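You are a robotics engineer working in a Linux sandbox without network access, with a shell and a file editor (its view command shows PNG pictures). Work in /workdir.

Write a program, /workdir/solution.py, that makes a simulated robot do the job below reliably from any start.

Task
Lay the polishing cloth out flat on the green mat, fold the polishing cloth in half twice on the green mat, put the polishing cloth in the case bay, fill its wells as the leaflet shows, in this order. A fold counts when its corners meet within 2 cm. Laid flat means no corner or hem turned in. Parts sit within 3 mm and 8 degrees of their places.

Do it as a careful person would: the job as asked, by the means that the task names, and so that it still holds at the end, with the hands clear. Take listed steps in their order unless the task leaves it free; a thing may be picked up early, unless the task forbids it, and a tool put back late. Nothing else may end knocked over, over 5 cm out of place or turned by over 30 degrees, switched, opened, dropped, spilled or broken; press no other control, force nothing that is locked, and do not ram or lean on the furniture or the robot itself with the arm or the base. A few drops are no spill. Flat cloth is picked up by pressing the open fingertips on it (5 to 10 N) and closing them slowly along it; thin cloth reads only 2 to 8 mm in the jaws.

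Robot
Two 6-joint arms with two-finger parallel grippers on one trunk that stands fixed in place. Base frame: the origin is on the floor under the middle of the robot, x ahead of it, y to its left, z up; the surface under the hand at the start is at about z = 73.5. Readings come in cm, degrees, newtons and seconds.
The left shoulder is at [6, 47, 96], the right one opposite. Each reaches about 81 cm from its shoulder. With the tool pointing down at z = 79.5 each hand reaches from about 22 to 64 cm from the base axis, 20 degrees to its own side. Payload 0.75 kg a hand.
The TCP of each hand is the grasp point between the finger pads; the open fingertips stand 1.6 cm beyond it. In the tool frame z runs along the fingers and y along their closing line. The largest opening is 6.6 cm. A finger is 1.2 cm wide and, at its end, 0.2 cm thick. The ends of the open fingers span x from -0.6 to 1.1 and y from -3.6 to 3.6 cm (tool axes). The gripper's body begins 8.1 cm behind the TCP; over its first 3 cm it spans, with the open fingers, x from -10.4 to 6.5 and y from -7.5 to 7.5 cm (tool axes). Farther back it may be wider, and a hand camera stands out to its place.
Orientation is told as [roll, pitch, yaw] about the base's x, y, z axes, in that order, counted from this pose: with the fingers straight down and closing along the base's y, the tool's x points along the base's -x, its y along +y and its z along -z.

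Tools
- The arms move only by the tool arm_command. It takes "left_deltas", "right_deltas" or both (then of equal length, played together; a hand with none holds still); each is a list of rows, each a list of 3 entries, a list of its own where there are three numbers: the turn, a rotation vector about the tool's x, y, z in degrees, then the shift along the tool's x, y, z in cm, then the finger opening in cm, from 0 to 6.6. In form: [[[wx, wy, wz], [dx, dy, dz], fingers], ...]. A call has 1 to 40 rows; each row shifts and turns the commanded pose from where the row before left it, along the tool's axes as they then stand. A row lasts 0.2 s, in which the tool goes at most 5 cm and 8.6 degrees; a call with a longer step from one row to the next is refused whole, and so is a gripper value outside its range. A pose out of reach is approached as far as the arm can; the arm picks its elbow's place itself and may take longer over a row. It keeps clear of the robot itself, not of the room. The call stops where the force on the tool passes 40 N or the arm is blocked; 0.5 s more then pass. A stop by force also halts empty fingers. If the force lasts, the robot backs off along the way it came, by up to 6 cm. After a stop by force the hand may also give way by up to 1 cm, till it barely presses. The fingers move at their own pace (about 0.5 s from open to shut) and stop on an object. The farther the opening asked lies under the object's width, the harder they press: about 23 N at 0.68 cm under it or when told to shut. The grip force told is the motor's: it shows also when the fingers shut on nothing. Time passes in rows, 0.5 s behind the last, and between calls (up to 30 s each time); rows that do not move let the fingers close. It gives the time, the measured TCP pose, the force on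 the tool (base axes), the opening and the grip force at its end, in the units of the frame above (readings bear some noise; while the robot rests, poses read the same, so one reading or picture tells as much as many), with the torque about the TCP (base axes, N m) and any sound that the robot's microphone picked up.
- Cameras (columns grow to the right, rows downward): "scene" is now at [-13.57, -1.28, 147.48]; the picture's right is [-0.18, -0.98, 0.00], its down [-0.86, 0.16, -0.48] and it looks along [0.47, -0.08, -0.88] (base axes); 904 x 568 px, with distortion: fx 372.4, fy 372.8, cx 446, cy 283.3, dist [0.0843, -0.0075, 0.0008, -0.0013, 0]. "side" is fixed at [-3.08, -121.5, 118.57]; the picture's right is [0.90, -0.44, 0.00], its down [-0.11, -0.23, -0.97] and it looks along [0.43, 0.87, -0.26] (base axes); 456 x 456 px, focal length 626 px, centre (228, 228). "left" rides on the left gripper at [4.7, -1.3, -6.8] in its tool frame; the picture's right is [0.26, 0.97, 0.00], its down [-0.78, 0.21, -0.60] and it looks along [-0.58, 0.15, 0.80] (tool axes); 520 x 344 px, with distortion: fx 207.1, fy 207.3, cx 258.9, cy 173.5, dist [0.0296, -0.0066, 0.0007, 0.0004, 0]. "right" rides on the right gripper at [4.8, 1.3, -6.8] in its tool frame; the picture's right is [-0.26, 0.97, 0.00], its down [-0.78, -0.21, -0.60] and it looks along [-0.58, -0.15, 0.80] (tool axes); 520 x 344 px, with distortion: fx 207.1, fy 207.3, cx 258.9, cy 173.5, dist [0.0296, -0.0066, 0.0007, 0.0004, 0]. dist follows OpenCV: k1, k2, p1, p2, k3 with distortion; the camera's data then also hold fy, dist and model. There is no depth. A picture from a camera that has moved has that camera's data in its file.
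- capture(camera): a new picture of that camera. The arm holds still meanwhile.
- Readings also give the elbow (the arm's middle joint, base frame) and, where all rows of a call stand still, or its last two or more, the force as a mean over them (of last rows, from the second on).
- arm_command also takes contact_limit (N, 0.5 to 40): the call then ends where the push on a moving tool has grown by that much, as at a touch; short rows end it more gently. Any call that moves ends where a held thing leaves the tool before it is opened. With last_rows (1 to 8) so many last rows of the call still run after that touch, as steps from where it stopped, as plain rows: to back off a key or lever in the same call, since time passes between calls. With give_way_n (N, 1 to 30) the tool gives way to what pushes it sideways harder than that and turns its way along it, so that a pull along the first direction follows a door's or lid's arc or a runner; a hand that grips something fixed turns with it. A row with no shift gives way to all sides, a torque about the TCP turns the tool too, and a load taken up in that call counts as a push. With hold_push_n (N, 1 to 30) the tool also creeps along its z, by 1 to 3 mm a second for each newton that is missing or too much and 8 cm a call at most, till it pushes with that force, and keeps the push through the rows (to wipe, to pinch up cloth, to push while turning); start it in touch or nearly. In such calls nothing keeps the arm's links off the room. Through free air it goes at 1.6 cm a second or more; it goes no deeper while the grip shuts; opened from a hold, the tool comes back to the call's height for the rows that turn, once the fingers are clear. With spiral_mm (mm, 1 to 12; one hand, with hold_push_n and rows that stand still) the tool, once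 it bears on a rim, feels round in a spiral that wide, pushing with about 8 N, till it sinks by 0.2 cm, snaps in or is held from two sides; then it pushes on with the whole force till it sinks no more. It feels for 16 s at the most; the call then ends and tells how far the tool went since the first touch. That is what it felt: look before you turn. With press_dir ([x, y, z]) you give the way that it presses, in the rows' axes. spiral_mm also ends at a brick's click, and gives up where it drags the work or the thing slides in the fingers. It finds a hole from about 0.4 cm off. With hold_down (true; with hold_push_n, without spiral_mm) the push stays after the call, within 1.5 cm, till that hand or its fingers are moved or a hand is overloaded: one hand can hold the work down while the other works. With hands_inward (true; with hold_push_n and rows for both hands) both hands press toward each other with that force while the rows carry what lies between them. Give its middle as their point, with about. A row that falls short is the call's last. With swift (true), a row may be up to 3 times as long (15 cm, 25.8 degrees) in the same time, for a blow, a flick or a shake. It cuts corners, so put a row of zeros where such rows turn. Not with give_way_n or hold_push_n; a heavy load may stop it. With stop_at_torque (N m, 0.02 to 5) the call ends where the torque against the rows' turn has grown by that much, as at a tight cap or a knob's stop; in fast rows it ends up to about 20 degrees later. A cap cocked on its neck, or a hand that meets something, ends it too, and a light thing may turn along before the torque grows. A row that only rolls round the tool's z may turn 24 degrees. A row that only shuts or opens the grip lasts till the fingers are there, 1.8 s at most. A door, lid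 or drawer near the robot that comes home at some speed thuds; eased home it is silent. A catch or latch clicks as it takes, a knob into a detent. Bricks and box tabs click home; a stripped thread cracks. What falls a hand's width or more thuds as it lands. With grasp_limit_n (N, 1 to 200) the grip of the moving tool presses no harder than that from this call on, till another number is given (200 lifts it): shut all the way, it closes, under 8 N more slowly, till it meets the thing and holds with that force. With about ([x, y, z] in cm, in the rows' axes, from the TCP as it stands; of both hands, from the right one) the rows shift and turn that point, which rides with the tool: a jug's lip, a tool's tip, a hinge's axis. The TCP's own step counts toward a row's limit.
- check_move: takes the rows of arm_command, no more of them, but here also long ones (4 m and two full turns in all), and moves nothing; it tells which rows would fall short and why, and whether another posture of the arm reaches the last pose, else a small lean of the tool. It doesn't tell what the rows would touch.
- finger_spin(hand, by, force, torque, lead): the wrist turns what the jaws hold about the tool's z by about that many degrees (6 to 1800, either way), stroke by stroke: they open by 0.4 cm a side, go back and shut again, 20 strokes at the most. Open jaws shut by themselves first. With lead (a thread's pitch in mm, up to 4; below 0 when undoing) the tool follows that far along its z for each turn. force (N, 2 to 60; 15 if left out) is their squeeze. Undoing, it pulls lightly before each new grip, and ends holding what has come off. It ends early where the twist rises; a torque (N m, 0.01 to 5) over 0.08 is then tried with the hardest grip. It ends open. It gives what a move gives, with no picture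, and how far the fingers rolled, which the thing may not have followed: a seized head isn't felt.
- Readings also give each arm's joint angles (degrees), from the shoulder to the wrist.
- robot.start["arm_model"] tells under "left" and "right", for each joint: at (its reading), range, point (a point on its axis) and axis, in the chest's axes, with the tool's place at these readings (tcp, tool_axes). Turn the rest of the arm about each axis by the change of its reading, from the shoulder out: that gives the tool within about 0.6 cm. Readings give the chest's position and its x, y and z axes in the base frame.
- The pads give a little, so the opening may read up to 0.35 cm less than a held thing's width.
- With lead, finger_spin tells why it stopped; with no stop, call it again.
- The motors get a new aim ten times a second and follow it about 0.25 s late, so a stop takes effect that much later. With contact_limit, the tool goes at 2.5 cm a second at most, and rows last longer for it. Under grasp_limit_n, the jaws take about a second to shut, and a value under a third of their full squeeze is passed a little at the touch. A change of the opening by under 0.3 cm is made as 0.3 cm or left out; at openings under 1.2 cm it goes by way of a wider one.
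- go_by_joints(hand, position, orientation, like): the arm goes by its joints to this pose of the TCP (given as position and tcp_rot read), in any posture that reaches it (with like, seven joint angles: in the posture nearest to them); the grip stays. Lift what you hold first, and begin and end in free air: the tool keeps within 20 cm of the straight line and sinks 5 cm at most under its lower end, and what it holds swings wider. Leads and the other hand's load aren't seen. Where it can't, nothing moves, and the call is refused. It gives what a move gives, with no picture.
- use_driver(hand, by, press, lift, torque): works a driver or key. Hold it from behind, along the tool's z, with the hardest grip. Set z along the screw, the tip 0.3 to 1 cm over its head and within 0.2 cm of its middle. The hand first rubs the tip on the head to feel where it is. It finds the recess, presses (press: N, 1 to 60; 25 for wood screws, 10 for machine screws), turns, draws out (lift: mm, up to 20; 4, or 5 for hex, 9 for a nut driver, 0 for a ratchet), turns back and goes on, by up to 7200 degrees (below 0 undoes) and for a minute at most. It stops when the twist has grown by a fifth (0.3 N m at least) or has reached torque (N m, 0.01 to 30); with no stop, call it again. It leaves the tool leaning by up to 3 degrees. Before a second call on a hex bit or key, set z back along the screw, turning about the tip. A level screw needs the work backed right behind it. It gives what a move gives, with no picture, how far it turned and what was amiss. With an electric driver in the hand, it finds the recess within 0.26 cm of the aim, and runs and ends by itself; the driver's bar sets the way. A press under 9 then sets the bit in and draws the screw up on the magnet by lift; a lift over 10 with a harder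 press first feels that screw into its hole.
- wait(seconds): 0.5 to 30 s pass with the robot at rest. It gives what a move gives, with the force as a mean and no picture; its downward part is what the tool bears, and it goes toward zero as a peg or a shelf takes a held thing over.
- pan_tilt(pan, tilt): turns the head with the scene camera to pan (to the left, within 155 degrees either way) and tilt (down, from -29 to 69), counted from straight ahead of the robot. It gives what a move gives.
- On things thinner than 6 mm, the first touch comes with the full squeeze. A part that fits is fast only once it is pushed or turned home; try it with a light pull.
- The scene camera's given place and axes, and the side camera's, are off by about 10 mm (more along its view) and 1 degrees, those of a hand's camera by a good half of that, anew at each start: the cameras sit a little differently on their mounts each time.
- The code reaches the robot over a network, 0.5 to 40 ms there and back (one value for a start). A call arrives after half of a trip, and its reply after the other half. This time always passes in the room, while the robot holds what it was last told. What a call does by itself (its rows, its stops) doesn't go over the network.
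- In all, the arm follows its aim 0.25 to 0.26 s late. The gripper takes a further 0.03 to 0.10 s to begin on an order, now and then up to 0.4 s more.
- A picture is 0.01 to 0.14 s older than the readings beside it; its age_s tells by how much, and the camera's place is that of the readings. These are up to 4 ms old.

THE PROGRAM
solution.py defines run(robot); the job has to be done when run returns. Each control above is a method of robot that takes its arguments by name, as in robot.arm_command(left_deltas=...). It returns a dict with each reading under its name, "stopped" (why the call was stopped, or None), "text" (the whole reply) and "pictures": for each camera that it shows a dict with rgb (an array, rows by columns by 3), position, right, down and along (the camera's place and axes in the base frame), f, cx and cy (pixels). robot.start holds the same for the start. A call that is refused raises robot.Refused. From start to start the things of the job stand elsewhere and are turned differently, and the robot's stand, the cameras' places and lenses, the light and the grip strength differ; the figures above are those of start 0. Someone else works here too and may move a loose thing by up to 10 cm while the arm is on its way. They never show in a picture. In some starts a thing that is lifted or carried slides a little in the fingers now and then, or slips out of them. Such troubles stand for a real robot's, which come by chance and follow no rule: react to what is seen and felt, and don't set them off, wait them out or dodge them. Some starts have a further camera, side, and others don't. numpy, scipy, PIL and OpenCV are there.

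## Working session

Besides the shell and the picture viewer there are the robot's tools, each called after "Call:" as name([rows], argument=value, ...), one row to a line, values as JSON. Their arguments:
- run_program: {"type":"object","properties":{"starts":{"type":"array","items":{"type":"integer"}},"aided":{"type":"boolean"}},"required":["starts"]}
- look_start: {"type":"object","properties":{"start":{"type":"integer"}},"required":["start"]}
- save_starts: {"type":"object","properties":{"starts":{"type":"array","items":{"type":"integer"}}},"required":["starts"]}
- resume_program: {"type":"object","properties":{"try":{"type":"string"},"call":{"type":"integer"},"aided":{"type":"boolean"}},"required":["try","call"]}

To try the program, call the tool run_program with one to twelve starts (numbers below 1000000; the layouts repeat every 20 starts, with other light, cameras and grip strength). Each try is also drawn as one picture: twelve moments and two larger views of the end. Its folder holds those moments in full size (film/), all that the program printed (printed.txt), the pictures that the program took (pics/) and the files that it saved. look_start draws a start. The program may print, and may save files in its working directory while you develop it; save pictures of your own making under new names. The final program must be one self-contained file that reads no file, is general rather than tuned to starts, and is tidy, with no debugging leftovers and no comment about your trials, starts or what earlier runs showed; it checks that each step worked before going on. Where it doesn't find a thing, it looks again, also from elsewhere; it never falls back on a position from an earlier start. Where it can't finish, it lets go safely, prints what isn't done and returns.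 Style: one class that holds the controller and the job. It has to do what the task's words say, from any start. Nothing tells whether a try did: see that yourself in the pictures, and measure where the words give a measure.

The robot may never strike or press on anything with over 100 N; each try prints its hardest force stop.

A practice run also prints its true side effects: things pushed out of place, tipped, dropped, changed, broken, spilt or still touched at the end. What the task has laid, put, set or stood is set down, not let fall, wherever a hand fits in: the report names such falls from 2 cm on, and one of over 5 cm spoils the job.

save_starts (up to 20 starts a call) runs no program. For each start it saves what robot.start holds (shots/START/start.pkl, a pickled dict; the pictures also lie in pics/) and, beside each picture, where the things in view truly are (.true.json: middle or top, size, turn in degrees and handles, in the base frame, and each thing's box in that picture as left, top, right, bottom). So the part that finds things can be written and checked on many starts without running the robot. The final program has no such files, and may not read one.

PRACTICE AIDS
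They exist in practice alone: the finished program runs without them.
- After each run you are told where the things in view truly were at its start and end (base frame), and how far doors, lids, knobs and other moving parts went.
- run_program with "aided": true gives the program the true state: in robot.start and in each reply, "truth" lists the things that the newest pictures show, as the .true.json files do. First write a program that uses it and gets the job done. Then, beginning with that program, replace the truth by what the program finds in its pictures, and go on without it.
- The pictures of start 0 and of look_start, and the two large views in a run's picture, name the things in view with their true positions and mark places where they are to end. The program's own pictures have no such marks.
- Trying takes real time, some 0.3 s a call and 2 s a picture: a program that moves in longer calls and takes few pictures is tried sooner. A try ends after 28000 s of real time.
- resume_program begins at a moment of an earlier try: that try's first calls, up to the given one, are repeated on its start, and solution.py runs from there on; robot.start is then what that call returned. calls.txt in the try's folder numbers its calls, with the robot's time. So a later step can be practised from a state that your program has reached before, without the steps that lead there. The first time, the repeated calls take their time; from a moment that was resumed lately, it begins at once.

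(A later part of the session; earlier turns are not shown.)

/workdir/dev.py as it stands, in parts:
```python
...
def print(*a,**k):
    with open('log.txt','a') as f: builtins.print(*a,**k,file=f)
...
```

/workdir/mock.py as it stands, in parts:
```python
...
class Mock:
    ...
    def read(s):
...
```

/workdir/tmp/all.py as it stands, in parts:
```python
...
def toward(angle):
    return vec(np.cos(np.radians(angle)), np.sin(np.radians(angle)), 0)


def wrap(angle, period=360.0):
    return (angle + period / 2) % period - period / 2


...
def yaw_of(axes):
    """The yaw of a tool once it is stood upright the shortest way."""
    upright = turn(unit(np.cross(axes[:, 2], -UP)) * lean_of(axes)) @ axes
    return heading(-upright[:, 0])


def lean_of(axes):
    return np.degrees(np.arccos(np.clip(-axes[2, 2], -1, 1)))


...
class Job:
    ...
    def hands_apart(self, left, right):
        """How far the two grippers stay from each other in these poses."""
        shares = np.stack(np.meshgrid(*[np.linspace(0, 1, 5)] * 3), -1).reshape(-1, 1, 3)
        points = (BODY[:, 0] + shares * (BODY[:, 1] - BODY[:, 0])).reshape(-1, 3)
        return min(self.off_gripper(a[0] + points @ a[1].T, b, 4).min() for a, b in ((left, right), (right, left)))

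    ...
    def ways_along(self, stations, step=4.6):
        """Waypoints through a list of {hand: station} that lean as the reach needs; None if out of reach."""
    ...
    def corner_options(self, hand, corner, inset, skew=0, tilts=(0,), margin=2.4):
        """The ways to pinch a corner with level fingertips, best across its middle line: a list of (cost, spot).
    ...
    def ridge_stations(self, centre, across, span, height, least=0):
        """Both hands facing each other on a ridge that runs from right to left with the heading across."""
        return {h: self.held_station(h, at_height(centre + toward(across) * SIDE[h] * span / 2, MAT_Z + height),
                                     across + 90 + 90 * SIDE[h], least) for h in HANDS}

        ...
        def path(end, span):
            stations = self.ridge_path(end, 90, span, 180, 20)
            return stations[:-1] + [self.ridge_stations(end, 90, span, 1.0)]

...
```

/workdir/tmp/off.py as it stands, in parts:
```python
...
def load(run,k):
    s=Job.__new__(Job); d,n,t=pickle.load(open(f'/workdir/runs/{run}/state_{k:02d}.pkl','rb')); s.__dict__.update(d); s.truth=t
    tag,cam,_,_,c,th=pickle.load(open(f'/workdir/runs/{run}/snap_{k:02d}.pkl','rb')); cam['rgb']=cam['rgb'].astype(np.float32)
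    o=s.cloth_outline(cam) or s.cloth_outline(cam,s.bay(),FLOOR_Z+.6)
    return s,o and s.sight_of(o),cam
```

View /workdir/tmp/m.png

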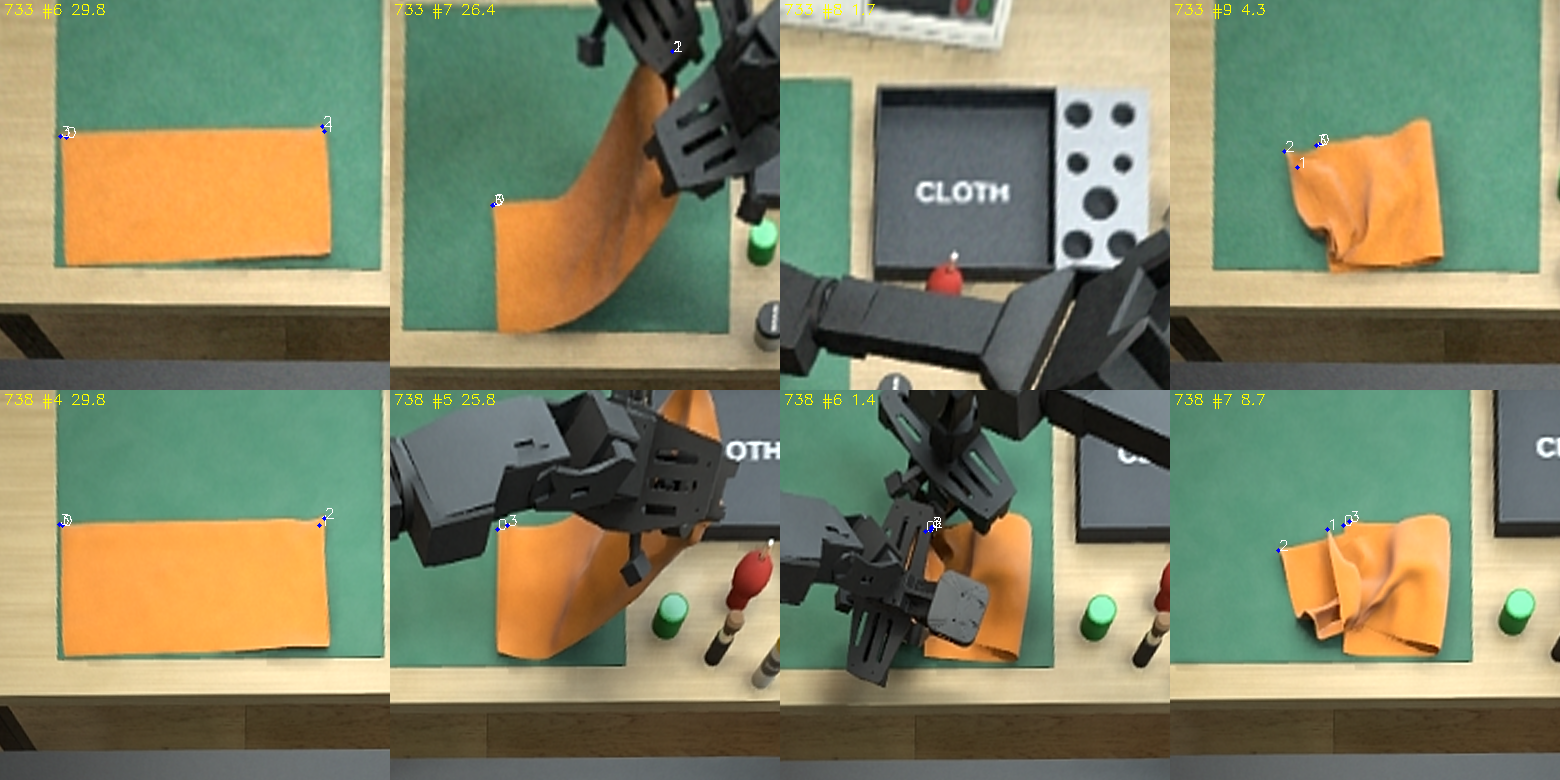

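```bash
cd /workdir && cat src/90_job.py src/30_cloth_sight.py; sed -n '/def open_strip/,$p' src/45_flat.py
```

```text
    # ---------------------------------------------------------------- the job

    def is_strip(self, sight):
        """Whether the once folded cloth has the outline that it has where its corners meet."""
        width, length = sight["sides"]
        return (435 - 7 * self.lenience < sight["area"] < 456 + 4 * self.lenience
                and width < 15.75 + self.lenience / 4 and 29 < length < 31.2)

    def is_square(self, sight):
        """Whether the twice folded cloth lies on the mat with the outline that it has where its corners meet."""
        return (abs(sight["area"] - 227) < 16 + 3 * self.lenience and sight["sides"][1] < 16.2 + self.lenience / 4
                and self.overhang(sight) < 2)

    def is_in_bay(self, sight):
        if self.overhang(sight) < 2 or not self.survey():
            return False
        local = (sight["outline"] - self.bay()) @ self.case_axes
        self.trace("R in bay: area %.0f from %s to %s" % (sight["area"], local.min(0)[:2], local.max(0)[:2]), [])
        return sight["area"] > 120 and np.percentile(np.abs(local[:, :2]).max(1), 90) < 10.4

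    def corners_meet(self):
        """Whether a close look into the bay shows one square corner at the cloth's open end, and no layer set back."""
        point = self.in_case(0, 4, FLOOR_Z + 16)
        axes = self.leaning("right", point, 60)
        if axes is None:
            return False
        self.approach({"right": (point, axes)}, OPEN)
        camera = self.look("right")
        outline = self.cloth_outline(camera, self.bay(), FLOOR_Z + 0.4)
        if outline is None:
            return False
        sight = self.sight_of(outline)
        corner = self.box_corner(sight, 45)
        step = self.layer_step(camera, sight["outline"], 90 + wrap(heading(sight["box"][1] - sight["box"][0]), 90))
        self.trace("R neat? step %.2f angle %.0f blunt %.1f sides %s" % (step, corner["angle"], corner["blunt"], np.round(sight["sides"], 1)), [])
        self.last_camera = camera
        return step < 0.85 and corner["angle"] < 98 and corner["blunt"] < 0.8 and sight["sides"][1] < 16.5

    def attempt(self, step, *arguments):
        """Do one step with the cloth, lay down what is still held and look at the outcome."""
        step(*arguments)
        self.put_down()
        return self.see_cloth()

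    def fold_and_stow(self, sight):
        """Go on from the flat cloth for as long as each step comes out right; gives the last sight of it."""
        self.fold_heading = -90
        sight = self.attempt(self.fold_once, sight)
        if sight and self.is_strip(sight):
            sight = self.attempt(self.fold_again, sight)
        for bite in (2.0, 2.4, 2.8):
            if sight and self.is_square(sight):
                sight = self.attempt(self.stow_cloth, sight, bite)
        return sight

    def do_cloth(self):
        """Lay the cloth flat, fold it twice and stow it; a fold that is amiss is opened and made anew."""
        sight = None
        for count in range(ROUNDS):
            self.lenience = min(count // 2, 3)
            sight = self.lay_flat(self.unfold(sight) if sight else 0)
            self.done = STEPS[:1] if sight else []
            sight = sight and self.fold_and_stow(sight)
            if sight is None:
                return False
            if self.is_in_bay(sight):
                self.done.append(STEPS[2])
                if self.corners_meet():
                    self.done.append(STEPS[1])
                    break
        return STEPS[2] in self.done

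    def fill_well(self, name):
        """Take a part to its well and see that it stands in it; what goes wrong is tried again."""
        home, crooked = None, None
        for _ in range(6):
            if not (self.survey(crooked=crooked) and (name in self.places or self.look_round(name))):
                continue
            home = self.places[name][0] if home is None else home
            try:
                if self.take_part(name) and self.insert_part(name):
                    self.seated.append(name)
                    if not self.stands_crooked(name):
                        return True
                    crooked = self.seated.pop()
            finally:
                if self.held:
                    self.stand_back(name, home)
        return False

    def work(self):
        """Do the steps in their order, up to the first one that cannot be done."""
        self.park()
        if self.calibrate_head() and all(map(self.calibrate_arm, HANDS)) and self.survey() and self.do_cloth():
            self.done += ["seat the " + name for name in takewhile(self.fill_well, PARTS)]

    def run(self):
        """Do the job; however it ends, let go, draw the hands back and tell what is not done."""
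        try:
            self.work()
        except self.robot.Refused as refusal:
            print("The robot refused a call:", refusal)
        finally:
            self.put_down()
            self.park()
            missing = [step for step in STEPS if step not in self.done]
            print("Not done: " + "; ".join(missing) if missing else "All steps are done.")

    # ------------------------------------------------------ seeing the cloth

    def behind_fingers(self, camera):
        """The pixels of a hand's picture that its fingers cover."""
        point, axes = self.pose_behind(camera)
        gap = self.reading[camera["name"] + "_opening"] / 2
        shape = np.array([[x, gap + y, z] for xs, ys, z in (((-0.6, 0.6), (-0.1, 0.3), 0.1), ((-2.4, 1.7), (0, 2.4), -5))
                          for x in xs for y in ys])
        covered = np.zeros(camera["rgb"].shape[:2], np.uint8)
        for side in (1, -1):
            pixels = self.project(camera, point + (shape * vec(1, side, 1)) @ axes.T)
            cv2.fillConvexPoly(covered, cv2.convexHull(np.clip(pixels, -999, 1999).astype(np.int32)), 1)
        return covered

    def cloth_outline(self, camera, centre=None, z=MAT_Z + 0.1):
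        """The cloth's outline from above, anticlockwise in steps of 0.2, and which of it is in plain view.

        With a centre, only the part near it. None if no cloth shows.
        """
        if centre is None:
            cell, (x, y) = 0.125, np.meshgrid(np.arange(-30, 32, 0.125), np.arange(-24, 52, 0.125))
        else:
            middle = (centre - self.mat) @ self.mat_axes
            cell, (x, y) = 0.06, np.meshgrid(*(middle[i] + np.arange(-11, 11, 0.06) for i in (0, 1)))
        ground = np.stack([x, y, np.full_like(x, z - MAT_Z)], -1) @ self.mat_axes.T + self.mat
        pixels = self.project(camera, ground)
        rgb = cv2.GaussianBlur(self.sample(camera["rgb"], pixels), (0, 0), 1)
        plain = 1 - (self.behind_fingers(camera) if camera["name"] in HANDS else 0 * camera["rgb"][..., 0])
        plain = (self.sample(plain.astype(np.float32), pixels) > 0.99).astype(np.uint8)
        red, blue = self.chroma(rgb)
        over_mat = np.maximum(abs(x), abs(y)) < MAT / 2 - 0.6
        mask = np.where(over_mat, (red > 0.06) & (rgb[..., 0] > 35), (red > 0.29) & (red - blue > 0.62)) & plain
        mask = cv2.morphologyEx(mask, cv2.MORPH_CLOSE, np.ones((5, 5), np.uint8))
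        outlines = cv2.findContours(mask, cv2.RETR_EXTERNAL, cv2.CHAIN_APPROX_NONE)[0]
        outline = max(outlines, key=cv2.contourArea, default=None)
        if outline is None or cv2.contourArea(outline) * cell ** 2 < (60 if centre is None else 6):
            return None
        if cv2.contourArea(outline, oriented=True) < 0:
            outline = outline[::-1]
        cells = outline[:, 0, 1], outline[:, 0, 0]
        plain = cv2.erode(plain, np.ones((7, 7), np.uint8), borderValue=0)[cells]
        points = sum(np.roll(ground[cells], shift, 0) for shift in (-2, -1, 0, 1, 2)) / 5
        length = np.r_[0, np.cumsum(norm(np.roll(points, -1, 0) - points))]
        stations = np.arange(0, length[-1], 0.2)
        points = np.stack([np.interp(stations, length[:-1], points[:, i]) for i in range(3)], -1)
        return points, np.interp(stations, length[:-1], plain) > 0.9

    @staticmethod
    def corners_of(outline):
        """The outline's corners: tip, inward heading, angle, blunt (tip to outline) and both straight runs."""
        points, plain = outline
        ahead, behind = (unit(np.roll(points, shift, 0) - points) for shift in (-12, 12))
        sharp = np.where(np.cross(ahead, behind)[:, 2] > 0, (ahead * behind).sum(1), -1)
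        peaks = sharp >= np.max([np.roll(sharp, shift) for shift in range(-10, 11)], 0)
        corners = []
        for i in np.flatnonzero(peaks & (sharp > -0.75) & plain):
            lines = []
            for way in (1, -1):
                run = (i + way * np.arange(4, 160)) % len(points)
                near = points[run[:15]][plain[run[:15]]]
                if len(near) < 7:
                    break
                along = np.linalg.svd(near - near.mean(0))[2][0]
                along = along * np.sign(along @ (near[-1] - near[0]))
                off = np.abs(np.cross(along, points[run] - near.mean(0))[:, 2])
                bent = np.flatnonzero(off > 0.25 + 0.016 * np.arange(len(run)))
                lines.append((near.mean(0), along, 0.2 * (4 + (bent[0] if len(bent) else len(run)))))
            if len(lines) < 2 or lines[0][1] @ lines[1][1] < -0.95:
                continue
            (a, u, run_ahead), (b, v, run_behind) = lines
            tip = a + u * np.cross(b - a, v)[2] / np.cross(u, v)[2] if u @ v < 0.95 else points[i] - u
            blunt = norm(points - tip).min()
            corners.append({"tip": tip if blunt < 0.8 else points[i], "yaw": heading(u + v), "blunt": blunt,
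                            "angle": np.degrees(np.arccos(u @ v)), "runs": (run_ahead, run_behind)})
        return corners

    @staticmethod
    def corner_doubt(corner):
        """How unlike a true corner of the cloth this is; under 1 it is a good one."""
        return (abs(corner["angle"] - 88) / 25 + max(0, corner["blunt"] - 0.3) / 0.4
                + max(0, 6 - min(corner["runs"])) / 4 + max(0, 12 - max(corner["runs"])) / 20)

    def sight_of(self, outline):
        """The cloth's outline, its corners (the best first), its area and its enclosing box."""
        flat = outline[0][:, :2].astype(np.float32)
        box = cv2.minAreaRect(flat)
        return {"outline": outline[0], "corners": sorted(self.corners_of(outline), key=self.corner_doubt),
                "area": cv2.contourArea(flat), "sides": sorted(box[1]),
                "box": np.array([at_height(p, MAT_Z) for p in cv2.boxPoints(box)])}

    def see_cloth(self):
        """The sight of the cloth round the mat or else in the bay; None if it does not show."""
        for camera in self.scene_views():
            outline = self.cloth_outline(camera) or self.cloth_outline(camera, self.bay(), FLOOR_Z + 0.6)
            sight = outline and self.sight_of(outline)
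            if sight and sight["area"] > 60:
                return sight
        return None

    def layer_step(self, camera, outline, way):
        """How plainly the hem of an upper layer shows, in percent, inside the edge that faces the heading way."""
        inside = np.zeros(camera["rgb"].shape[:2], np.float32)
        cv2.fillPoly(inside, [self.project(camera, outline).round().astype(np.int32)], 1)
        middle, steps = outline.mean(0), []
        band = grid(3.5, 9, 0.1).reshape(-1, 71, 3) + vec(((outline - middle) @ toward(way)).max() - 2.5, 0, 0)
        for slant in range(-12, 13, 4):
            pixels = self.project(camera, middle + band @ turn(UP * (way + slant)).T)
            light = np.log(self.sample(camera["rgb"], pixels) @ vec(1, 0.5, 0) + 5)
            shown = cv2.erode(1.0 * (self.sample(inside, pixels) > 0.99), np.ones((9, 9)))
            fine, broad = (cv2.GaussianBlur(light * shown, (0, 0), width, sigmaY=1)
                           / (cv2.GaussianBlur(shown, (0, 0), width, sigmaY=1) + 1e-6) for width in (0.8, 2.5))
            steps.append(np.abs(cv2.blur((fine - broad) * shown, (1, 50))).max())
        return 100 * max(steps)

    def box_corner(self, sight, way):
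        """The cloth's corner that lies farthest along the heading way; its doubt is high if it is amiss."""
        ideal = max(sight["box"], key=lambda p: p @ toward(way))
        corner = min(sight["corners"], key=lambda c: norm(c["tip"] - ideal), default=None)
        if corner is None or norm(corner["tip"] - ideal) > 4:
            return {"tip": ideal, "yaw": way + 180, "blunt": 4, "angle": 90, "runs": (0, 0)}
        return corner

    def overhang(self, sight):
        return np.abs((sight["outline"] - self.mat) @ self.mat_axes)[:, :2].max() - MAT / 2

    def corner_from_hand(self, hand, corner):
        """The same corner as the hand's camera shows it, or None if the cloth's edge is not there."""
        outline = self.cloth_outline(self.look_placed(hand), corner["tip"])
        if outline is None:
            return None

        def unlike(other):
            return norm(other["tip"] - corner["tip"]) / 3 + abs(wrap(other["yaw"] - corner["yaw"])) / 60

        best = min(self.corners_of(outline), key=unlike, default=None)
        if best and unlike(best) < 1.3:
            return best
        near = outline[0][outline[1] & (norm(outline[0] - corner["tip"]) < 3.5)]
        return dict(corner, tip=near[(near @ toward(corner["yaw"])).argmin()]) if len(near) else None
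    def open_strip(self, sight):
        """Stroke a once folded cloth's upper corners back and lay it out by the lower ones; gives as lay_out does."""
        corners = {h: self.box_corner(sight, 45 * SIDE[h]) for h in HANDS}
        plan = {h: self.stroke_between(h, *(at_height(corners[h]["tip"] + toward(-135 * SIDE[h]) * inset, MAT_Z)
                                            for inset in (3, 6.8))) for h in HANDS}
        if None not in plan.values():
            self.stroke(plan)
        return self.lay_out(corners, -1)

    def open_square(self, sight):
        """Hang a twice folded cloth up, best by the top layer of its open corner, and draw it out."""
        corners = sorted((self.box_corner(sight, self.fold_heading + way) for way in (135, 225, 45, 315)), key=self.tries_at)
        for corner, inset, hand in product(corners, (2.3, 3.5, 5, 8, 11), HANDS):
            if all(self.corner_spot(hand, corner, inset + more) for more in (0, 0.8)):
                if self.take_corners({hand: corner}, inset):
                    self.drag(hand, True)
                return

    def unfold(self, sight):
        """Open a cloth that lies folded; gives the way that it was laid out, or 0."""
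        laid = 0
        if sight["area"] < 330:
            self.open_square(sight)
        elif sight["sides"][0] < 19.5 and np.ptp(sight["outline"][:, 0]) < 21:
            laid = self.open_strip(sight)
        self.put_down()
        return laid

    def smooth(self, laid, lenience):
        """Stroke the cloth for as long as it is nearly flat and gains by it; gives (the last sight, whether to stop there)."""
        scores, pulls = [], 0
        while True:
            sight = self.see_cloth()
            if sight is None or self.is_flat(sight, min(lenience + max(0, pulls - 1) / 2, 1.5)):
                return sight, True
            scores.append(sight["area"] - 15 * max(0, self.overhang(sight)))
            if sum(np.diff(scores) < 8) > 2 or len(scores) > 8 or not self.is_nearly_flat(sight, pulls):
                return sight, False
            if laid and min(c["angle"] for c in self.square_corners(sight)[::3]) < 77:
                laid = 0
                self.spread_sides(sight)
            elif self.is_rucked(sight):
                self.draw_back(sight)
            else:
                pulls += 1
                self.pull_corners(sight)

    def lay_flat(self, laid):
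        """Lay the cloth out till it is seen to lie flat on the mat; gives that sight, or None.

        laid is the way that it has just been laid out, or 0.
        """
        ways = [laid]
        for attempt in range(LAYINGS):
            sight, over = self.smooth(ways[-1], attempt // 4 / 2)
            if over:
                return sight
            hem = self.hem_to_take(sight, -ways[-1] or -1, 6 if ways[-1] else 2)
            self.trace("hem %s" % (hem and (round(hem[0], 1), hem[2]),), [])
            if hem and hem[0] < (13 if self.tried else 2.5) and ways[-2:] != [hem[2]] * 2:
                ways.append(self.lay_out(*hem[1:]))
            else:
                ways.append(0)
                self.draw_out(sight)
            self.put_down()
        return None
```

```bash
cd /workdir && cat tmp/exp_d.py; cat tmp/p1.py; cat tmp/off.py; cat mock.py | head -80; cat dev.py
```

```text
import sys; sys.path.insert(0,'/workdir')
from dev import *
from dev import print
import traceback
class Timeout(Exception): pass
class X(Dev):
    LIMIT=720
    across=0
    def see_cloth(s):
        if s.robot.clock>s.LIMIT: raise Timeout()
        s.sight=super().see_cloth(); return s.sight
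    def is_flat(s,sight,lenience=0):
        r=super().is_flat(sight,lenience)
        if r: report(s,'flat@%.0f'%s.robot.clock,sight)
        return r
    def trace(s,tag,hands):
        super().trace(tag,hands)
        if tag.startswith('hang '): s.span=tag.split()[1]
        if tag=='pinch': s.ops='/'.join('%.2f'%s.reading[h+'_opening'] for h in hands)
    def draw_out(s,sight): print('R draw'); return super().draw_out(sight)
    def open_strip(s,sight): print('R unfold-strip'); return super().open_strip(sight)
    def open_square(s,sight): s.ops='-'; super().open_square(sight); print('R unfold-square',s.ops,'@%.0f'%s.robot.clock)
    def lay_out(s,c,way): s.span='-'; r=super().lay_out(c,way); print('R',('AB'[int(r>0)] if r else 'AB'[int(way>0)]+'-fail')+'@%.0f%s/%s'%(s.robot.clock,'(b)' if r and r!=way else '',s.span)); return r
    def spread_sides(s,sight): print('R spread'); return super().spread_sides(sight)
    def pull_corners(s,sight): print('R pull'); return super().pull_corners(sight)
    def attempt(s,step,*a):
        res=[]; s.ops='-'; n=step.__name__; limit,s.LIMIT=s.LIMIT,1e9 if n!='fold_once' else s.LIMIT
        r=super().attempt(lambda *x:res.append(step(*x)),*a); s.LIMIT=limit; c=s.corners()
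        sp='' if c is None or n=='fold_once' or r is None or r['area']>330 else 'SP %.2f'%norm(c[:,None]-c[None]).max()
        print('R',n,res[0],s.ops,r and 'a%.0f %s'%(r['area'],np.round(r['sides'],1)),sp,'@%.0f #%d'%(s.robot.clock,s.k-1))
        if c is None or r is None: return r
        if n=='fold_once': c=c[np.argsort(c[:,1])]; print('fold1 gaps',norm(c[0]-c[1]).round(1),norm(c[2]-c[3]).round(1))
        if n=='fold_again' and res[0]: d=(c-c.mean(0))@turn(UP*s.across); print('square along',d[:,0].round(1),'out',d[:,1].round(1))
        return r
    def corners_meet(s):
        r=super().corners_meet(); save_pic(s,s.last_camera,'bay%02d'%s.k); print('R MEET',r); return r
    def release_part(s):
        super().release_part(); cam=s.look('right')
        pickle.dump((s.name,dict(cam,rgb=np.clip(cam['rgb'],0,255).astype(np.uint8)),{k:v for k,v in s.__dict__.items() if k not in('robot','last_camera','sight','scene_cam') and not callable(v)},s.robot.truth),open(f'rel_{len(glob.glob("rel_*.pkl")):02d}.pkl','wb'))
    def fill_well(s,name):
        s.name=name; s.LIMIT=1e9; t=s.robot.clock; r=super().fill_well(name); s.park(); cam=s.snap(name)
        ts=[t for t in s.robot.truth or [] if t['name']==(name if 'filter' not in name else 'colour filter')]
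        tt=min(ts,key=lambda t:norm((np.array(t['centre'])+s.offset()-s.seat(name))[:2])) if ts else None
        print('R part',name,r,'%.0fs'%(s.robot.clock-t),'true foot',tt and (tt['foot_top_z'][0],tt['tilt']))
        return r
class Y(X):
    def corners_meet(s): return super().corners_meet() and START%2==1 and s.robot.clock<420
def run(robot):
    s=Dev(robot); s.__class__=Y
    try: s.work()
    except Timeout: print('R timeout')
    except Exception: print(traceback.format_exc())
    finally: s.held=None; s.look_away()
exec(open('/workdir/tmp/off.py').read())
import time
def end_spots(s,corners,far):
    near=OTHER[far]
    A=s.corner_options(far,corners[0],0.9,0,(0,8,16),1.7); B=s.corner_options(near,corners[1],1.1,0,(0,8,16,24,32),1.7)
    pairs=sorted(((a[0]*2+b[0]/2,a[1],b[1]) for a in A for b in B),key=lambda o:o[0])
    return next((p for p in pairs[:150] if s.hands_apart(p[1],p[2])>2.2),None)
seen=set()
for d in sorted(glob.glob('/workdir/runs/1[01]*')):
    r=d.split('/')[-1]; L=int(r.split('start')[1])%20
    if L in seen or not os.path.exists(d+'/state_01.pkl') or r<'107': continue
    s,_,_=load(r,1); seen.add(L); out=[]; t=time.time()
    m=np.array([t for t in s.truth if t['name']=='green mat'][0]['top'])
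    for far in HANDS:
      for dy in (3.4,0):
        xf=max(s.mat[0]-17.6,31); y=s.mat[1]+dy-15.1
        p=end_spots(s,[{'tip':vec(xf+15.1,y,MAT_Z),'yaw':135},{'tip':vec(xf,y,MAT_Z),'yaw':45}],far)
        out.append('%s %.0f: '%(far[0],dy)+('-'.ljust(22) if p is None else 'c%3.0f %4.0f/%2.0f %4.0f/%2.0f'%(p[0],yaw_of(p[1][1]),lean_of(p[1][1]),yaw_of(p[2][1]),lean_of(p[2][1]))))
    print('L%-2d'%L,m[:2],(s.mat-m)[:2].round(1),' | '.join(out),'%.1fs'%(time.time()-t))
import sys; sys.path.insert(0,'/workdir')
import os; os.chdir('/workdir/tmp/mock')
from dev import *
from builtins import print
def load(run,k):
    s=Job.__new__(Job); d,n,t=pickle.load(open(f'/workdir/runs/{run}/state_{k:02d}.pkl','rb')); s.__dict__.update(d); s.truth=t
    tag,cam,_,_,c,th=pickle.load(open(f'/workdir/runs/{run}/snap_{k:02d}.pkl','rb')); cam['rgb']=cam['rgb'].astype(np.float32)
    o=s.cloth_outline(cam) or s.cloth_outline(cam,s.bay(),FLOOR_Z+.6)
    return s,o and s.sight_of(o),cam
"""Smoke-test robot: ideal arms, pictures made from saved scene snapshots. usage: Mock(run, state, [snap indices]); job = mock_job(...)"""
import pickle,os,numpy as np,cv2
import dev
from dev import *
from builtins import print
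class Refused(Exception): pass
class Mock:
    Refused=Refused
    def __init__(s,run,snaps,job):
        s.snaps=[pickle.load(open(f'/workdir/runs/{run}/snap_{k:02d}.pkl','rb')) for k in snaps]; s.i=0; s.job=job
        s.start=pickle.load(open('/workdir/shots/0/start.pkl','rb')); s.cmd={h:job.read_tcp(h) for h in HANDS}; s.op={h:OPEN for h in HANDS}; s.t=0; s.n=0
        s.hand={h:job.camera_of(s.start['pictures'][h]) for h in HANDS}; s.held={h:0.2 for h in HANDS}
    def read(s):
        s.n+=1; r={'clock':round(s.t,1),'stopped':None,'text':'','pictures':{}}
        if s.n>4000: raise RuntimeError('endless')
        for h in HANDS:
            p,R=s.cmd[h]; tip=s.job.true_pose(h,p+R@TIP,R)[0]; d=max(0,MAT_Z+0.1-tip[2]); p=p+UP*d
            o=HANDS[h=='left']; gap=s.cmd[h][0]-s.cmd[o][0]
            if s.op[h]==0==s.op[o] and norm(gap)>28: p=p-unit(gap)*(norm(gap)-28)/2
            r[h+'_position']=p.tolist(); r[h+'_tcp_rot']=rpy(R).tolist(); r[h+'_ft_force']=[0,0,round(12*d,1)]; r[h+'_opening']=max(s.op[h],s.held[h]); r[h+'_grip_force']=0; r[h+'_joint angles']=[0]*7
        return r
    def arm_command(s,**k):
        for h in HANDS:
            rows=k.get(h+'_deltas',[]); assert len(rows)<=40
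            for w,d,o in rows:
                assert norm(np.array(d))<=5.001 and norm(np.array(w))<=8.6 and 0<=o<=6.6,(w,d,o)
                p,R=s.cmd[h]; s.cmd[h]=(p+R@d,R@turn(w))
                if s.op[h]==0 and o>0 and (h=='right' or s.op['right']>0): s.i=min(s.i+1,len(s.snaps)-1)
                s.op[h]=o
        s.t+=1; return s.read()
    def check_move(s,**k): return dict(s.read(),text='all rows reach')
    def pan_tilt(s,**k): return s.read()
    def wait(s,**k): return s.read()
    def capture(s,camera):
        tag,cam,mat,_,c,t=s.snaps[s.i]; J=s.job
        if camera=='scene': k=dict(cam); k=dict(k,at=k['at']-J.head_error[:3],axes=turn(-J.head_error[3:])@k['axes']); rgb=cam['rgb']
        elif camera=='side': raise Refused()
        else:
            r=s.read(); p=np.array(r[camera+'_position']); R=s.cmd[camera][1]; tip=p+R@TIP; k=dict(s.hand[camera],name=camera)
            true=J.mounted(k,J.true_pose(camera,tip,R)); y,x=np.mgrid[:344,:520]
            P=J.on_plane(true,np.c_[x.ravel(),y.ravel()],73.8); rgb=J.sample(cam['rgb'].astype(np.float32),J.project(cam,P).reshape(344,520,2))
            o,A=J.told_mount[camera]; k=dict(k,at=tip+R@o,axes=R@A)
        L=k['lens']; r=s.read(); r['truth']=[t,{'name':'green mat','top':J.mat.tolist()}] if t else []
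        if t and c is not None: r['truth'][0]=dict(t,own_corners=c.tolist())
        r['pictures']={camera:dict(rgb=rgb/J.gains[camera],position=k['at'],right=k['axes'][:,0],down=k['axes'][:,1],along=k['axes'][:,2],f=L[0,0],fy=L[1,1],cx=L[0,2],cy=L[1,2],dist=k['dist'])}
        return r
def mock_job(run,snaps):
    class R: start=pickle.load(open('/workdir/shots/0/start.pkl','rb')); Refused=Refused
    fresh=Dev(R); s=Dev.restore(R,run,snaps[0]); s.__dict__=dict(fresh.__dict__,**s.__dict__); s.let_go_at=[]; s.k=0
    s.robot=Spy(Mock(run,snaps,s)); s.setup=lambda:None; s.calibrate_head=lambda:True; s.calibrate_arm=lambda h:True
    os.makedirs('/workdir/tmp/mock',exist_ok=True); os.chdir('/workdir/tmp/mock'); os.system('rm -f /workdir/tmp/mock/*'); return s
if __name__=='__main__':
    import sys
    run,snaps=sys.argv[1],[int(k) for k in sys.argv[2].split(',')]
    s=mock_job(run,snaps); ns={}; exec(open('/workdir/solution.py').read(),ns); ns['Dev']=lambda robot:s; ns['run'](None)
    log=open('log.txt').read(); print(s.robot.n,'calls;',len(log.splitlines()),'lines'); print(log[log.index('Traceback'):][-900:] if 'Traceback' in log else 'no traceback')
import glob,sys,time,pickle
_src=''.join(open(f).read() for f in sorted(glob.glob('/workdir/src/[0-9]*.py')))
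exec(compile(_src,'/workdir/tmp/all.py','exec'))
try: open('/workdir/tmp/all.py','w').write(_src)
except OSError: pass
np.set_printoptions(precision=2,suppress=True,linewidth=200)
def rpy(R): return Rotation.from_matrix(R@TOOL_DOWN).as_euler('xyz',degrees=True)
import builtins
def print(*a,**k):
    with open('log.txt','a') as f: builtins.print(*a,**k,file=f)
class Spy:
    """Robot wrapper that keeps the truth and prints stops."""
    def __init__(s,robot):
        s.r=robot; s.start=robot.start; s.Refused=robot.Refused; s.truth=robot.start.get('truth'); s.n=0; s.clock=0
    def __getattr__(s,name):
        def call(**kw):
            r=getattr(s.r,name)(**kw); s.n+=1; s.clock=r.get('clock',s.clock)
            if name=='capture' and 'truth' in r: s.truth=r['truth']
            if r.get('stopped'): print(f'  [{s.n}] STOP',r['stopped'][:160])
            if name=='arm_command':
                for l in r['text'].split('\n'):
                    if not l.startswith(('left_','right_','clock','chest','head','left joints allow','right joints allow','truth','stops so far')) and not r.get('stopped') and l.strip(): print(f'  [{s.n}] TEXT',l[:250])
            return r
        return call
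class Dev(Job):
    def __init__(s,robot):
        super().__init__(Spy(robot)); s.k=0
    def thing(s,name):
        for t in s.robot.truth or []:
            if t['name']==name: return t
    def show(s,h,tag=''):
        r=s.reading; p,R=s.pose(h); a,B=s.aim(h)
        print(f"[{s.robot.n}] {tag} t={r['clock']} {h} aim {a} {rpy(B).round()} off {p-a} F {r[h+'_ft_force']} op {r[h+'_opening']} gf {r[h+'_grip_force']}")
    def offset(s):
        t=s.thing('green mat'); return s.mat-np.array(t['top']) if t else np.zeros(3)
    def corners(s):
        t=s.thing('polishing cloth'); return t and np.array(t['own_corners'])+s.offset()
    def topview(s,cam,x0=-26,x1=24,y0=-44,y1=46,res=0.125,z=73.8):
        X=np.stack(np.meshgrid(np.arange(x1,x0,-res)+s.mat[0],np.arange(y1,y0,-res)+s.mat[1],[z],indexing='ij'),-1)[:,:,0]
        im=np.clip(s.sample(cam['rgb'],s.project(cam,X)),0,255).astype(np.uint8)[...,::-1].copy()
        return im,lambda p:(int((s.mat[1]+y1-p[1])/res),int((s.mat[0]+x1-p[0])/res))
    def snap(s,tag,cam=None,marks=()):
        cam=cam or s.look('scene'); im,px=s.topview(cam); c=s.corners(); t=s.thing('polishing cloth')
        if c is not None:
            for i,p in enumerate(c): cv2.circle(im,px(p),2,(255,0,0),-1); cv2.putText(im,str(i),px(p),0,.5,(255,255,255))
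            print(f'[{s.robot.n}] SNAP {s.k} {tag} t={s.robot.clock}',(c-s.mat).round(1).tolist(),'top',t['top_z'],'open',t['lies_open'])
        for p,d in marks: cv2.circle(im,px(p),5,(0,255,255) if d<1.2 else (0,0,255),1)
        cv2.putText(im,f'{s.k} {tag}',(3,16),0,.6,(0,255,255),2); cv2.imwrite(f'top_{s.k:02d}.png',im)
        pickle.dump((tag,dict(cam,rgb=np.clip(cam['rgb'],0,255).astype(np.uint8)),s.mat,s.mat_axes,c,t),open(f'snap_{s.k:02d}.pkl','wb')); s.k+=1
        pickle.dump(({k:v for k,v in s.__dict__.items() if k not in('robot','scene_cam','last_camera') and not callable(v)},s.robot.n,s.robot.truth),open(f'state_{s.k-1:02d}.pkl','wb'))
        return cam
    @classmethod
    def restore(cls,robot,folder,k):
        s=cls.__new__(cls); d,n,t=pickle.load(open(f'/workdir/runs/{folder}/state_{k:02d}.pkl','rb')); s.__dict__.update(dict(dict(places={},seated=[],case=None,case_axes=np.eye(3),held=None,lean=0,lowest_at=None,true_corner=False),**d)); s.robot=Spy(robot); s.robot.n=n; s.robot.truth=t
        for h in HANDS:
            if norm(s.pose(h)[0]-s.aim(h)[0])>3: s.command[h]=s.read_tcp(h)
        return s
    def setup(s):
        s.park(); assert s.calibrate_head()
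        for h in HANDS: assert s.calibrate_arm(h); print(h,s.mount[h][0]-s.told_mount[h][0],[e for _,e in s.arm_errors[h]])
        print('mat',s.mat,rotvec(s.mat_axes),'offset',s.offset(),'head',s.head_error,s.gains)
    def side(s,tag):
        try: cv2.imwrite(f'side_{tag}.png',np.asarray(s.robot.capture(camera='side')['pictures']['side']['rgb'])[...,::-1])
        except Exception as e: pass
    def trace(s,tag,hands):
        r=s.reading
        print(f"[{s.robot.n}] {tag} t={r['clock']}",*[f"| {h[0]} at {(s.pose(h)[0]-s.mat).round(1)} lag {(s.aim(h)[0]-s.pose(h)[0]).round(1)} yaw {yaw_of(s.pose(h)[1]):.0f} lean {np.degrees(np.arccos(-s.pose(h)[1][2,2])):.0f} F {r[h+'_ft_force']} op {r[h+'_opening']} gf {r[h+'_grip_force']}" for h in hands])
        if tag in ('hang',): s.side(f'{s.robot.n:03d}')
    def scene_views(s):
        for cam in super().scene_views():
            s.scene_cam=cam; yield cam
    def see_cloth(s):
        r=super().see_cloth(); cam=s.scene_cam
        s.snap('see',cam,[(k['tip'],s.corner_doubt(k)) for k in r['corners']] if r else ())
        if r: print('    area %.0f sides %.1f %.1f over %.1f'%(r['area'],*r['sides'],s.overhang(r)),*[f"| {(k['tip']-s.mat)[:2].round(1)} y{k['yaw']:.0f} a{k['angle']:.0f} b{k['blunt']:.1f} r{k['runs'][0]:.0f},{k['runs'][1]:.0f} d{s.corner_doubt(k):.1f}" for k in r['corners'][:4]])
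        return r
    def shot(s,h,tag,centre=None,half=55,zoom=3):
        """Upright close-up from a hand's camera, saved as cu_NN.png."""
        cam=s.look(h); c=s.project(cam,s.pose(h)[0] if centre is None else centre)
        im=cv2.getRectSubPix(np.clip(255*(cam['rgb']/255)**0.7,0,255).astype(np.uint8),(2*half,2*half),tuple(np.clip(c,0,519).astype(float)))[::-1,::-1,::-1]
        im=cv2.resize(im,(250,250),interpolation=cv2.INTER_CUBIC); cv2.putText(im,tag,(3,14),0,.45,(0,255,255))
        cv2.imwrite(f'cu_{len(glob.glob("cu_*.png")):02d}.png',im)
    def look_away(s):
        s.park(); s.robot.pan_tilt(pan=150,tilt=-20)
def variant():
    import os
    n=len(glob.glob('/workdir/tmp/var_*')); open(f'/workdir/tmp/var_{n}','w').close(); return n
def near(cs,p): return min(cs,key=lambda k:norm((k['tip']-p)[:2]))
def view(s,name,tag,centre,half=14):
    """Crop of half cm round a point from any camera, saved as a close-up."""
    cam=s.camera_of(s.robot.capture(camera=name)['pictures'][name]) if name=='side' else s.look(name)
    c=s.project(cam,centre); n=int(cam['lens'][0,0]*half/((centre-cam['at'])@cam['axes'][:,2]))
    im=cv2.getRectSubPix(np.clip(255*(cam['rgb']/255)**0.8,0,255).astype(np.uint8),(2*n,2*n),tuple(c.astype(float)))[...,::-1]
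    if name in HANDS: im=im[::-1,::-1]
    im=cv2.resize(im,(250,250),interpolation=cv2.INTER_CUBIC); cv2.putText(im,tag,(3,14),0,.45,(0,255,255))
    cv2.imwrite(f'cu_{len(glob.glob("cu_*.png")):02d}.png',im)
def spread(s):
    c=s.corners(); print('SPREAD 3d %.2f 2d %.2f'%(norm(c[:,None]-c[None]).max(),norm((c[:,None]-c[None])[...,:2]).max()))
def truth(s):
    s.robot.capture(camera='scene'); return s.corners()
def save_pic(s,cam,tag):
    pickle.dump((dict(cam,rgb=np.clip(cam['rgb'],0,255).astype(np.uint8)),s.mat,s.mat_axes,s.corners(),s.reading[cam['name']+'_opening'] if cam['name'] in HANDS else 0),open(f'pic_{tag}.pkl','wb'))
def _debug(s,name,tag):
    cam=s.last_camera; im=np.clip(255*(cam['rgb']/255)**0.8,0,255).astype(np.uint8)[...,::-1].copy(); im=cv2.resize(im,None,fx=2,fy=2,interpolation=cv2.INTER_CUBIC)
    dot=lambda P,c:[cv2.circle(im,tuple((q*2+.5).round().astype(int).tolist()),0,c,-1) for q in np.clip(s.project(cam,P),-9,999)]
    for e in s.case_edges(cam): dot(e[0],(0,255,255))
    p,R=s.pose_behind(cam); f,a=p+R@s.held[0],R@s.held[1]; ring=np.array([turn(a*t)@unit(np.cross(a,vec(1,0,0))) for t in range(0,360,10)])
    for z,r,_ in PARTS[name].get("rings",((0,1.2,0),(8.8,.2,0))): dot(f+a*z+ring*r,(255,0,255))
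    im=im[::-1,::-1][190:,330:730].copy(); cv2.putText(im,name+' '+tag,(3,14),0,.5,(0,255,255)); cv2.imwrite(f'cu_{len(glob.glob("cu_*.png")):02d}.png',im)
    pickle.dump((name,tag,dict(cam,rgb=np.clip(cam['rgb'],0,255).astype(np.uint8)),{k:v for k,v in s.__dict__.items() if k not in('robot','last_camera','scene_cam') and not callable(v)}),open(f'dbg_{len(glob.glob("dbg_*.pkl")):02d}.pkl','wb'))
Dev.debug=_debug
def parts_truth(s):
    s.robot.capture(camera='scene'); c=s.thing('optics care case')
    print('case',c and (c['centre'],c['yaw']),*[(t['name'][:7],(np.array(t['centre'])-(c['centre'] if c else 0))[:2].round(1).tolist(),t['foot_top_z'][0],t['tilt']) for t in s.robot.truth if t['name'] in ('lens spray','dust blower','swab tube','dusting brush','grease pot','colour filter')])
def jac(s,h):
    m=s.robot.start['arm_model'][h]; q=np.array(s.reading[h+'_joint angles'])-m['at']; R=np.eye(3); t=np.zeros(3); cols=[]; p=s.read_tcp(h)[0]-s.robot.start['chest position']
    for i in range(7):
        a=R@np.array(m['axis'][i],float); o=R@np.array(m['point'][i],float)+t
        if i!=2: cols.append(np.r_[np.cross(a,p-o)*np.pi/180,a])
        D=turn(a*q[i]); R=D@R; t=D@(t-o)+o
    return np.array(cols).T
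_play=Job.play
def play(s,rows,**o):
    r=_play(s,rows,**o)
    if getattr(s,'jlog',None) is not None:
        h='right'; p,R=s.read_tcp(h); c,C=s.command[h]; J=jac(s,h)
        s.jlog.append((s.robot.n,np.array(s.reading[h+'_joint angles'])[[0,1,3,4,5,6]],np.linalg.solve(J,np.r_[c-p,rotvec(C@R.T)]),J,p,R,s.reading[h+'_ft_force']))
    return r
Dev.play=play
import os
START=int(os.getcwd().split('start')[-1]) if 'start' in os.getcwd() else int(os.environ.get('START',0))
def report(s,tag,sight):
    c=s.corners(); c=c[np.argsort([heading(p-c.mean(0))%360 for p in c])]
    print('R',tag,'a%.0f'%sight['area'],'lnrf',norm(np.roll(c,-1,0)-c).round(1),'diag',norm(c[:2]-c[2:]).round(1),'z',(c[:,2]-MAT_Z).round(1),'top %.1f'%(s.thing('polishing cloth')['top_z']-MAT_Z),'over %.1f'%s.overhang(sight),'#%d'%(s.k-1))
def hems(s,tag=''):
    c=s.corners(); c=c[np.argsort([wrap(heading(p-c.mean(0))+45) for p in c])]
    print('HEMS',tag,'near right far left',norm(np.roll(c,-1,0)-c).round(1),'z',(c[:,2]-MAT_Z).round(1),'x',(c[:,0]-s.mat[0]).round(1))
def strip_report(s,sight):
    c=s.corners(); c=c[np.argsort(c[:,1])]; out=[]
    for pair in (c[2:],c[:2]):
        lo,hi=pair[np.argsort(pair[:,2])]; out.append((hi-lo).round(1))
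    print('R fold1 top-lower left',out[0],'right',out[1],'hem',(c.mean(0)-s.mat).round(1),'sides',np.round(sight['sides'],1),'#%d'%(s.k-1))
def square_report(s,across):
    c=s.corners(); d=(c-c.mean(0))@turn(UP*across)
    print('R square along',d[:,0].round(1),'out',d[:,1].round(1),'z',(c[:,2]-MAT_Z).round(1),'SPREAD %.2f'%norm(c[:,None]-c[None]).max(),'#%d'%(s.k-1))
```

```bash
cd /workdir && cat > tmp/p2.py <<'EOF'
exec(open('/workdir/tmp/off.py').read())
import time
seen={}
for d in sorted(glob.glob('/workdir/runs/1[01]*'))[::-1]+sorted(glob.glob('/workdir/runs/09*'))[::-1]:
    r=d.split('/')[-1]; L=int(r.split('start')[1])%20
    if L in seen or not os.path.exists(d+'/state_01.pkl'): continue
    seen[L]=r
pickle.dump(seen,open('/workdir/tmp/seen.pkl','wb'))
for L in sorted(seen):
    s,_,_=load(seen[L],1); out=[]
    for phi in (45,55,65,75,90):
        a,b=toward(phi),toward(phi-90)
        Fx=max(s.mat[0]-17.8,29.5); Hy=s.mat[1]-16
        end=vec(Fx+15*a[0]+1.7*b[0],Hy+15*a[1]-13.3*b[1],MAT_Z)
        if s.mat[1]<3: end[1]=s.mat[1]+18-15*a[1]+1.7*b[1]
        F=end-15*a-1.7*b; H=F+15*b
        st=[s.ridge_stations(end+b*back,phi,28,z,20) for back,z in ((13,17),(17.5,15.5),(11,8.3),(5,3.5),(0,1))]
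        for t in st:
            for h in t: t[h]=(t[h][0],phi+90+90*SIDE[h]-360*(h=='left'),t[h][2])
        w=s.ways_along(st); lean='xx' if w is None else '%2.0f'%max(lean_of(k[h][1]) for k in w for h in k)
        A=[o for o in s.corner_options('right',{'tip':H,'yaw':phi+45},1.3,0,(0,),1.7) if abs(wrap(yaw_of(o[1][1])-phi-45))<31]
        B=[o for o in s.corner_options('left',{'tip':F,'yaw':phi-45},1.1,0,(0,8,16,24,32),1.7) if -71<wrap(yaw_of(o[1][1])-phi+45)<11]
        P=sorted(((2*x[0]+y[0]/2,x[1],y[1]) for x in A for y in B),key=lambda o:o[0])
        p=next((p for p in P if s.hands_apart(p[1],p[2])>2.2),None)
        out.append('%d: %s '%(phi,lean)+('-'.ljust(13) if p is None else '%3.0f/%2.0f %3.0f/%2.0f'%(wrap(yaw_of(p[1][1])-phi-45),lean_of(p[1][1]),wrap(yaw_of(p[2][1])-phi+45),lean_of(p[2][1]))))
    print('L%-2d'%L,s.mat[:2].round(),' | '.join(out))
EOF
python3 tmp/p2.py
```

```text
L0  [53.  7.] 45: 52   0/ 0   0/32 | 55: 42   0/ 0   0/32 | 65: 30   0/ 0   0/32 | 75: 20   0/ 0   0/32 | 90: 20   0/ 0 -60/36
L1  [53. 18.] 45: 38   0/12   0/32 | 55: 30   0/18   0/32 | 65: 32 -10/22   0/32 | 75: 34 -20/26   0/32 | 90: 38 -            
L2  [45. 12.] 45: 36   0/ 0   0/32 | 55: 26   0/ 0   0/32 | 65: 20   0/ 0   0/32 | 75: 20   0/ 0 -10/32 | 90: 22   0/ 0 -60/32
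L3  [45.  6.] 45: 48   0/ 0   0/32 | 55: 36   0/ 0   0/32 | 65: 26   0/ 0   0/32 | 75: 20   0/ 0 -10/36 | 90: 20   0/ 0 -50/32
L4  [51.  3.] 45: 58   0/ 0   0/32 | 55: 54   0/ 0   0/34 | 65: 40   0/ 0 -20/34 | 75: 30   0/ 0 -40/32 | 90: 20 -            
L5  [55. 17.] 45: 54   0/22   0/32 | 55: 44 -10/26   0/32 | 65: 38 -20/32   0/32 | 75: 42 -             | 90: 44 -            
L6  [46.  8.] 45: 44   0/ 0   0/32 | 55: 34   0/ 0   0/32 | 65: 24   0/ 0   0/32 | 75: 20   0/ 0 -10/32 | 90: 20   0/ 0 -60/32
L7  [49. -5.] 45: xx   0/ 0   0/34 | 55: 56   0/ 0 -30/36 | 65: 46   0/ 0 -50/34 | 75: 32   0/ 0 -70/36 | 90: 20 -            
L8  [48.  3.] 45: 46   0/ 0   0/32 | 55: 38   0/ 0   0/32 | 65: 28   0/ 0   0/32 | 75: 20   0/ 0 -20/38 | 90: 20   0/ 0 -40/32
L9  [43.  6.] 45: 50   0/ 0   0/32 | 55: 40   0/ 0   0/32 | 65: 28   0/ 0   0/32 | 75: 20   0/ 0 -30/38 | 90: 20 -            
L10 [45. 10.] 45: 42 -             | 55: 32 -             | 65: 22 -10/ 0   0/32 | 75: 20 -20/ 0 -10/32 | 90: 22 -            
L11 [50. 15.] 45: 48   0/ 0   0/32 | 55: 38   0/ 0   0/32 | 65: 28   0/ 0   0/32 | 75: 22   0/ 2   0/32 | 90: 24   0/ 6 -20/32
L12 [51. 11.] 45: 46   0/ 0   0/32 | 55: 36   0/ 0   0/32 | 65: 26   0/ 4   0/32 | 75: 24 -10/ 6   0/32 | 90: 26 -20/ 8 -20/32
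L13 [52. 12.] 45: 44   0/ 0   0/32 | 55: 34   0/ 2   0/32 | 65: 24   0/ 6   0/32 | 75: 24   0/12 -10/32 | 90: 28 -20/10 -70/32
L14 [46. 17.] 45: 32   0/ 2   0/32 | 55: 24   0/ 6   0/32 | 65: 24   0/10   0/32 | 75: 26   0/18   0/32 | 90: 30 -20/14 -20/32
L15 [53. 11.] 45: 46   0/ 0   0/32 | 55: 36   0/ 2   0/32 | 65: 26   0/ 6   0/32 | 75: 26   0/14 -20/32 | 90: 28 -20/12 -70/32
L16 [51.  7.] 45: 54   0/ 0   0/32 | 55: 44   0/ 0   0/32 | 65: 32   0/ 0   0/32 | 75: 20   0/ 0 -20/32 | 90: 20   0/ 0 -50/34
L17 [47.  6.] 45: 42   0/ 0   0/32 | 55: 32   0/ 0   0/32 | 65: 22   0/ 0   0/32 | 75: 20   0/ 0 -20/32 | 90: 20 -            
L18 [51.  2.] 45: 54   0/ 0   0/32 | 55: 50   0/ 0   0/34 | 65: 38   0/ 0 -20/32 | 75: 24   0/ 0 -40/36 | 90: 20   0/ 0 -50/32
L19 [48.  1.] 45: 56   0/ 0   0/32 | 55: 52   0/ 0 -10/36 | 65: 40   0/ 0 -30/38 | 75: 26   0/ 0 -50/32 | 90: 20   0/ 0 -60/38
```

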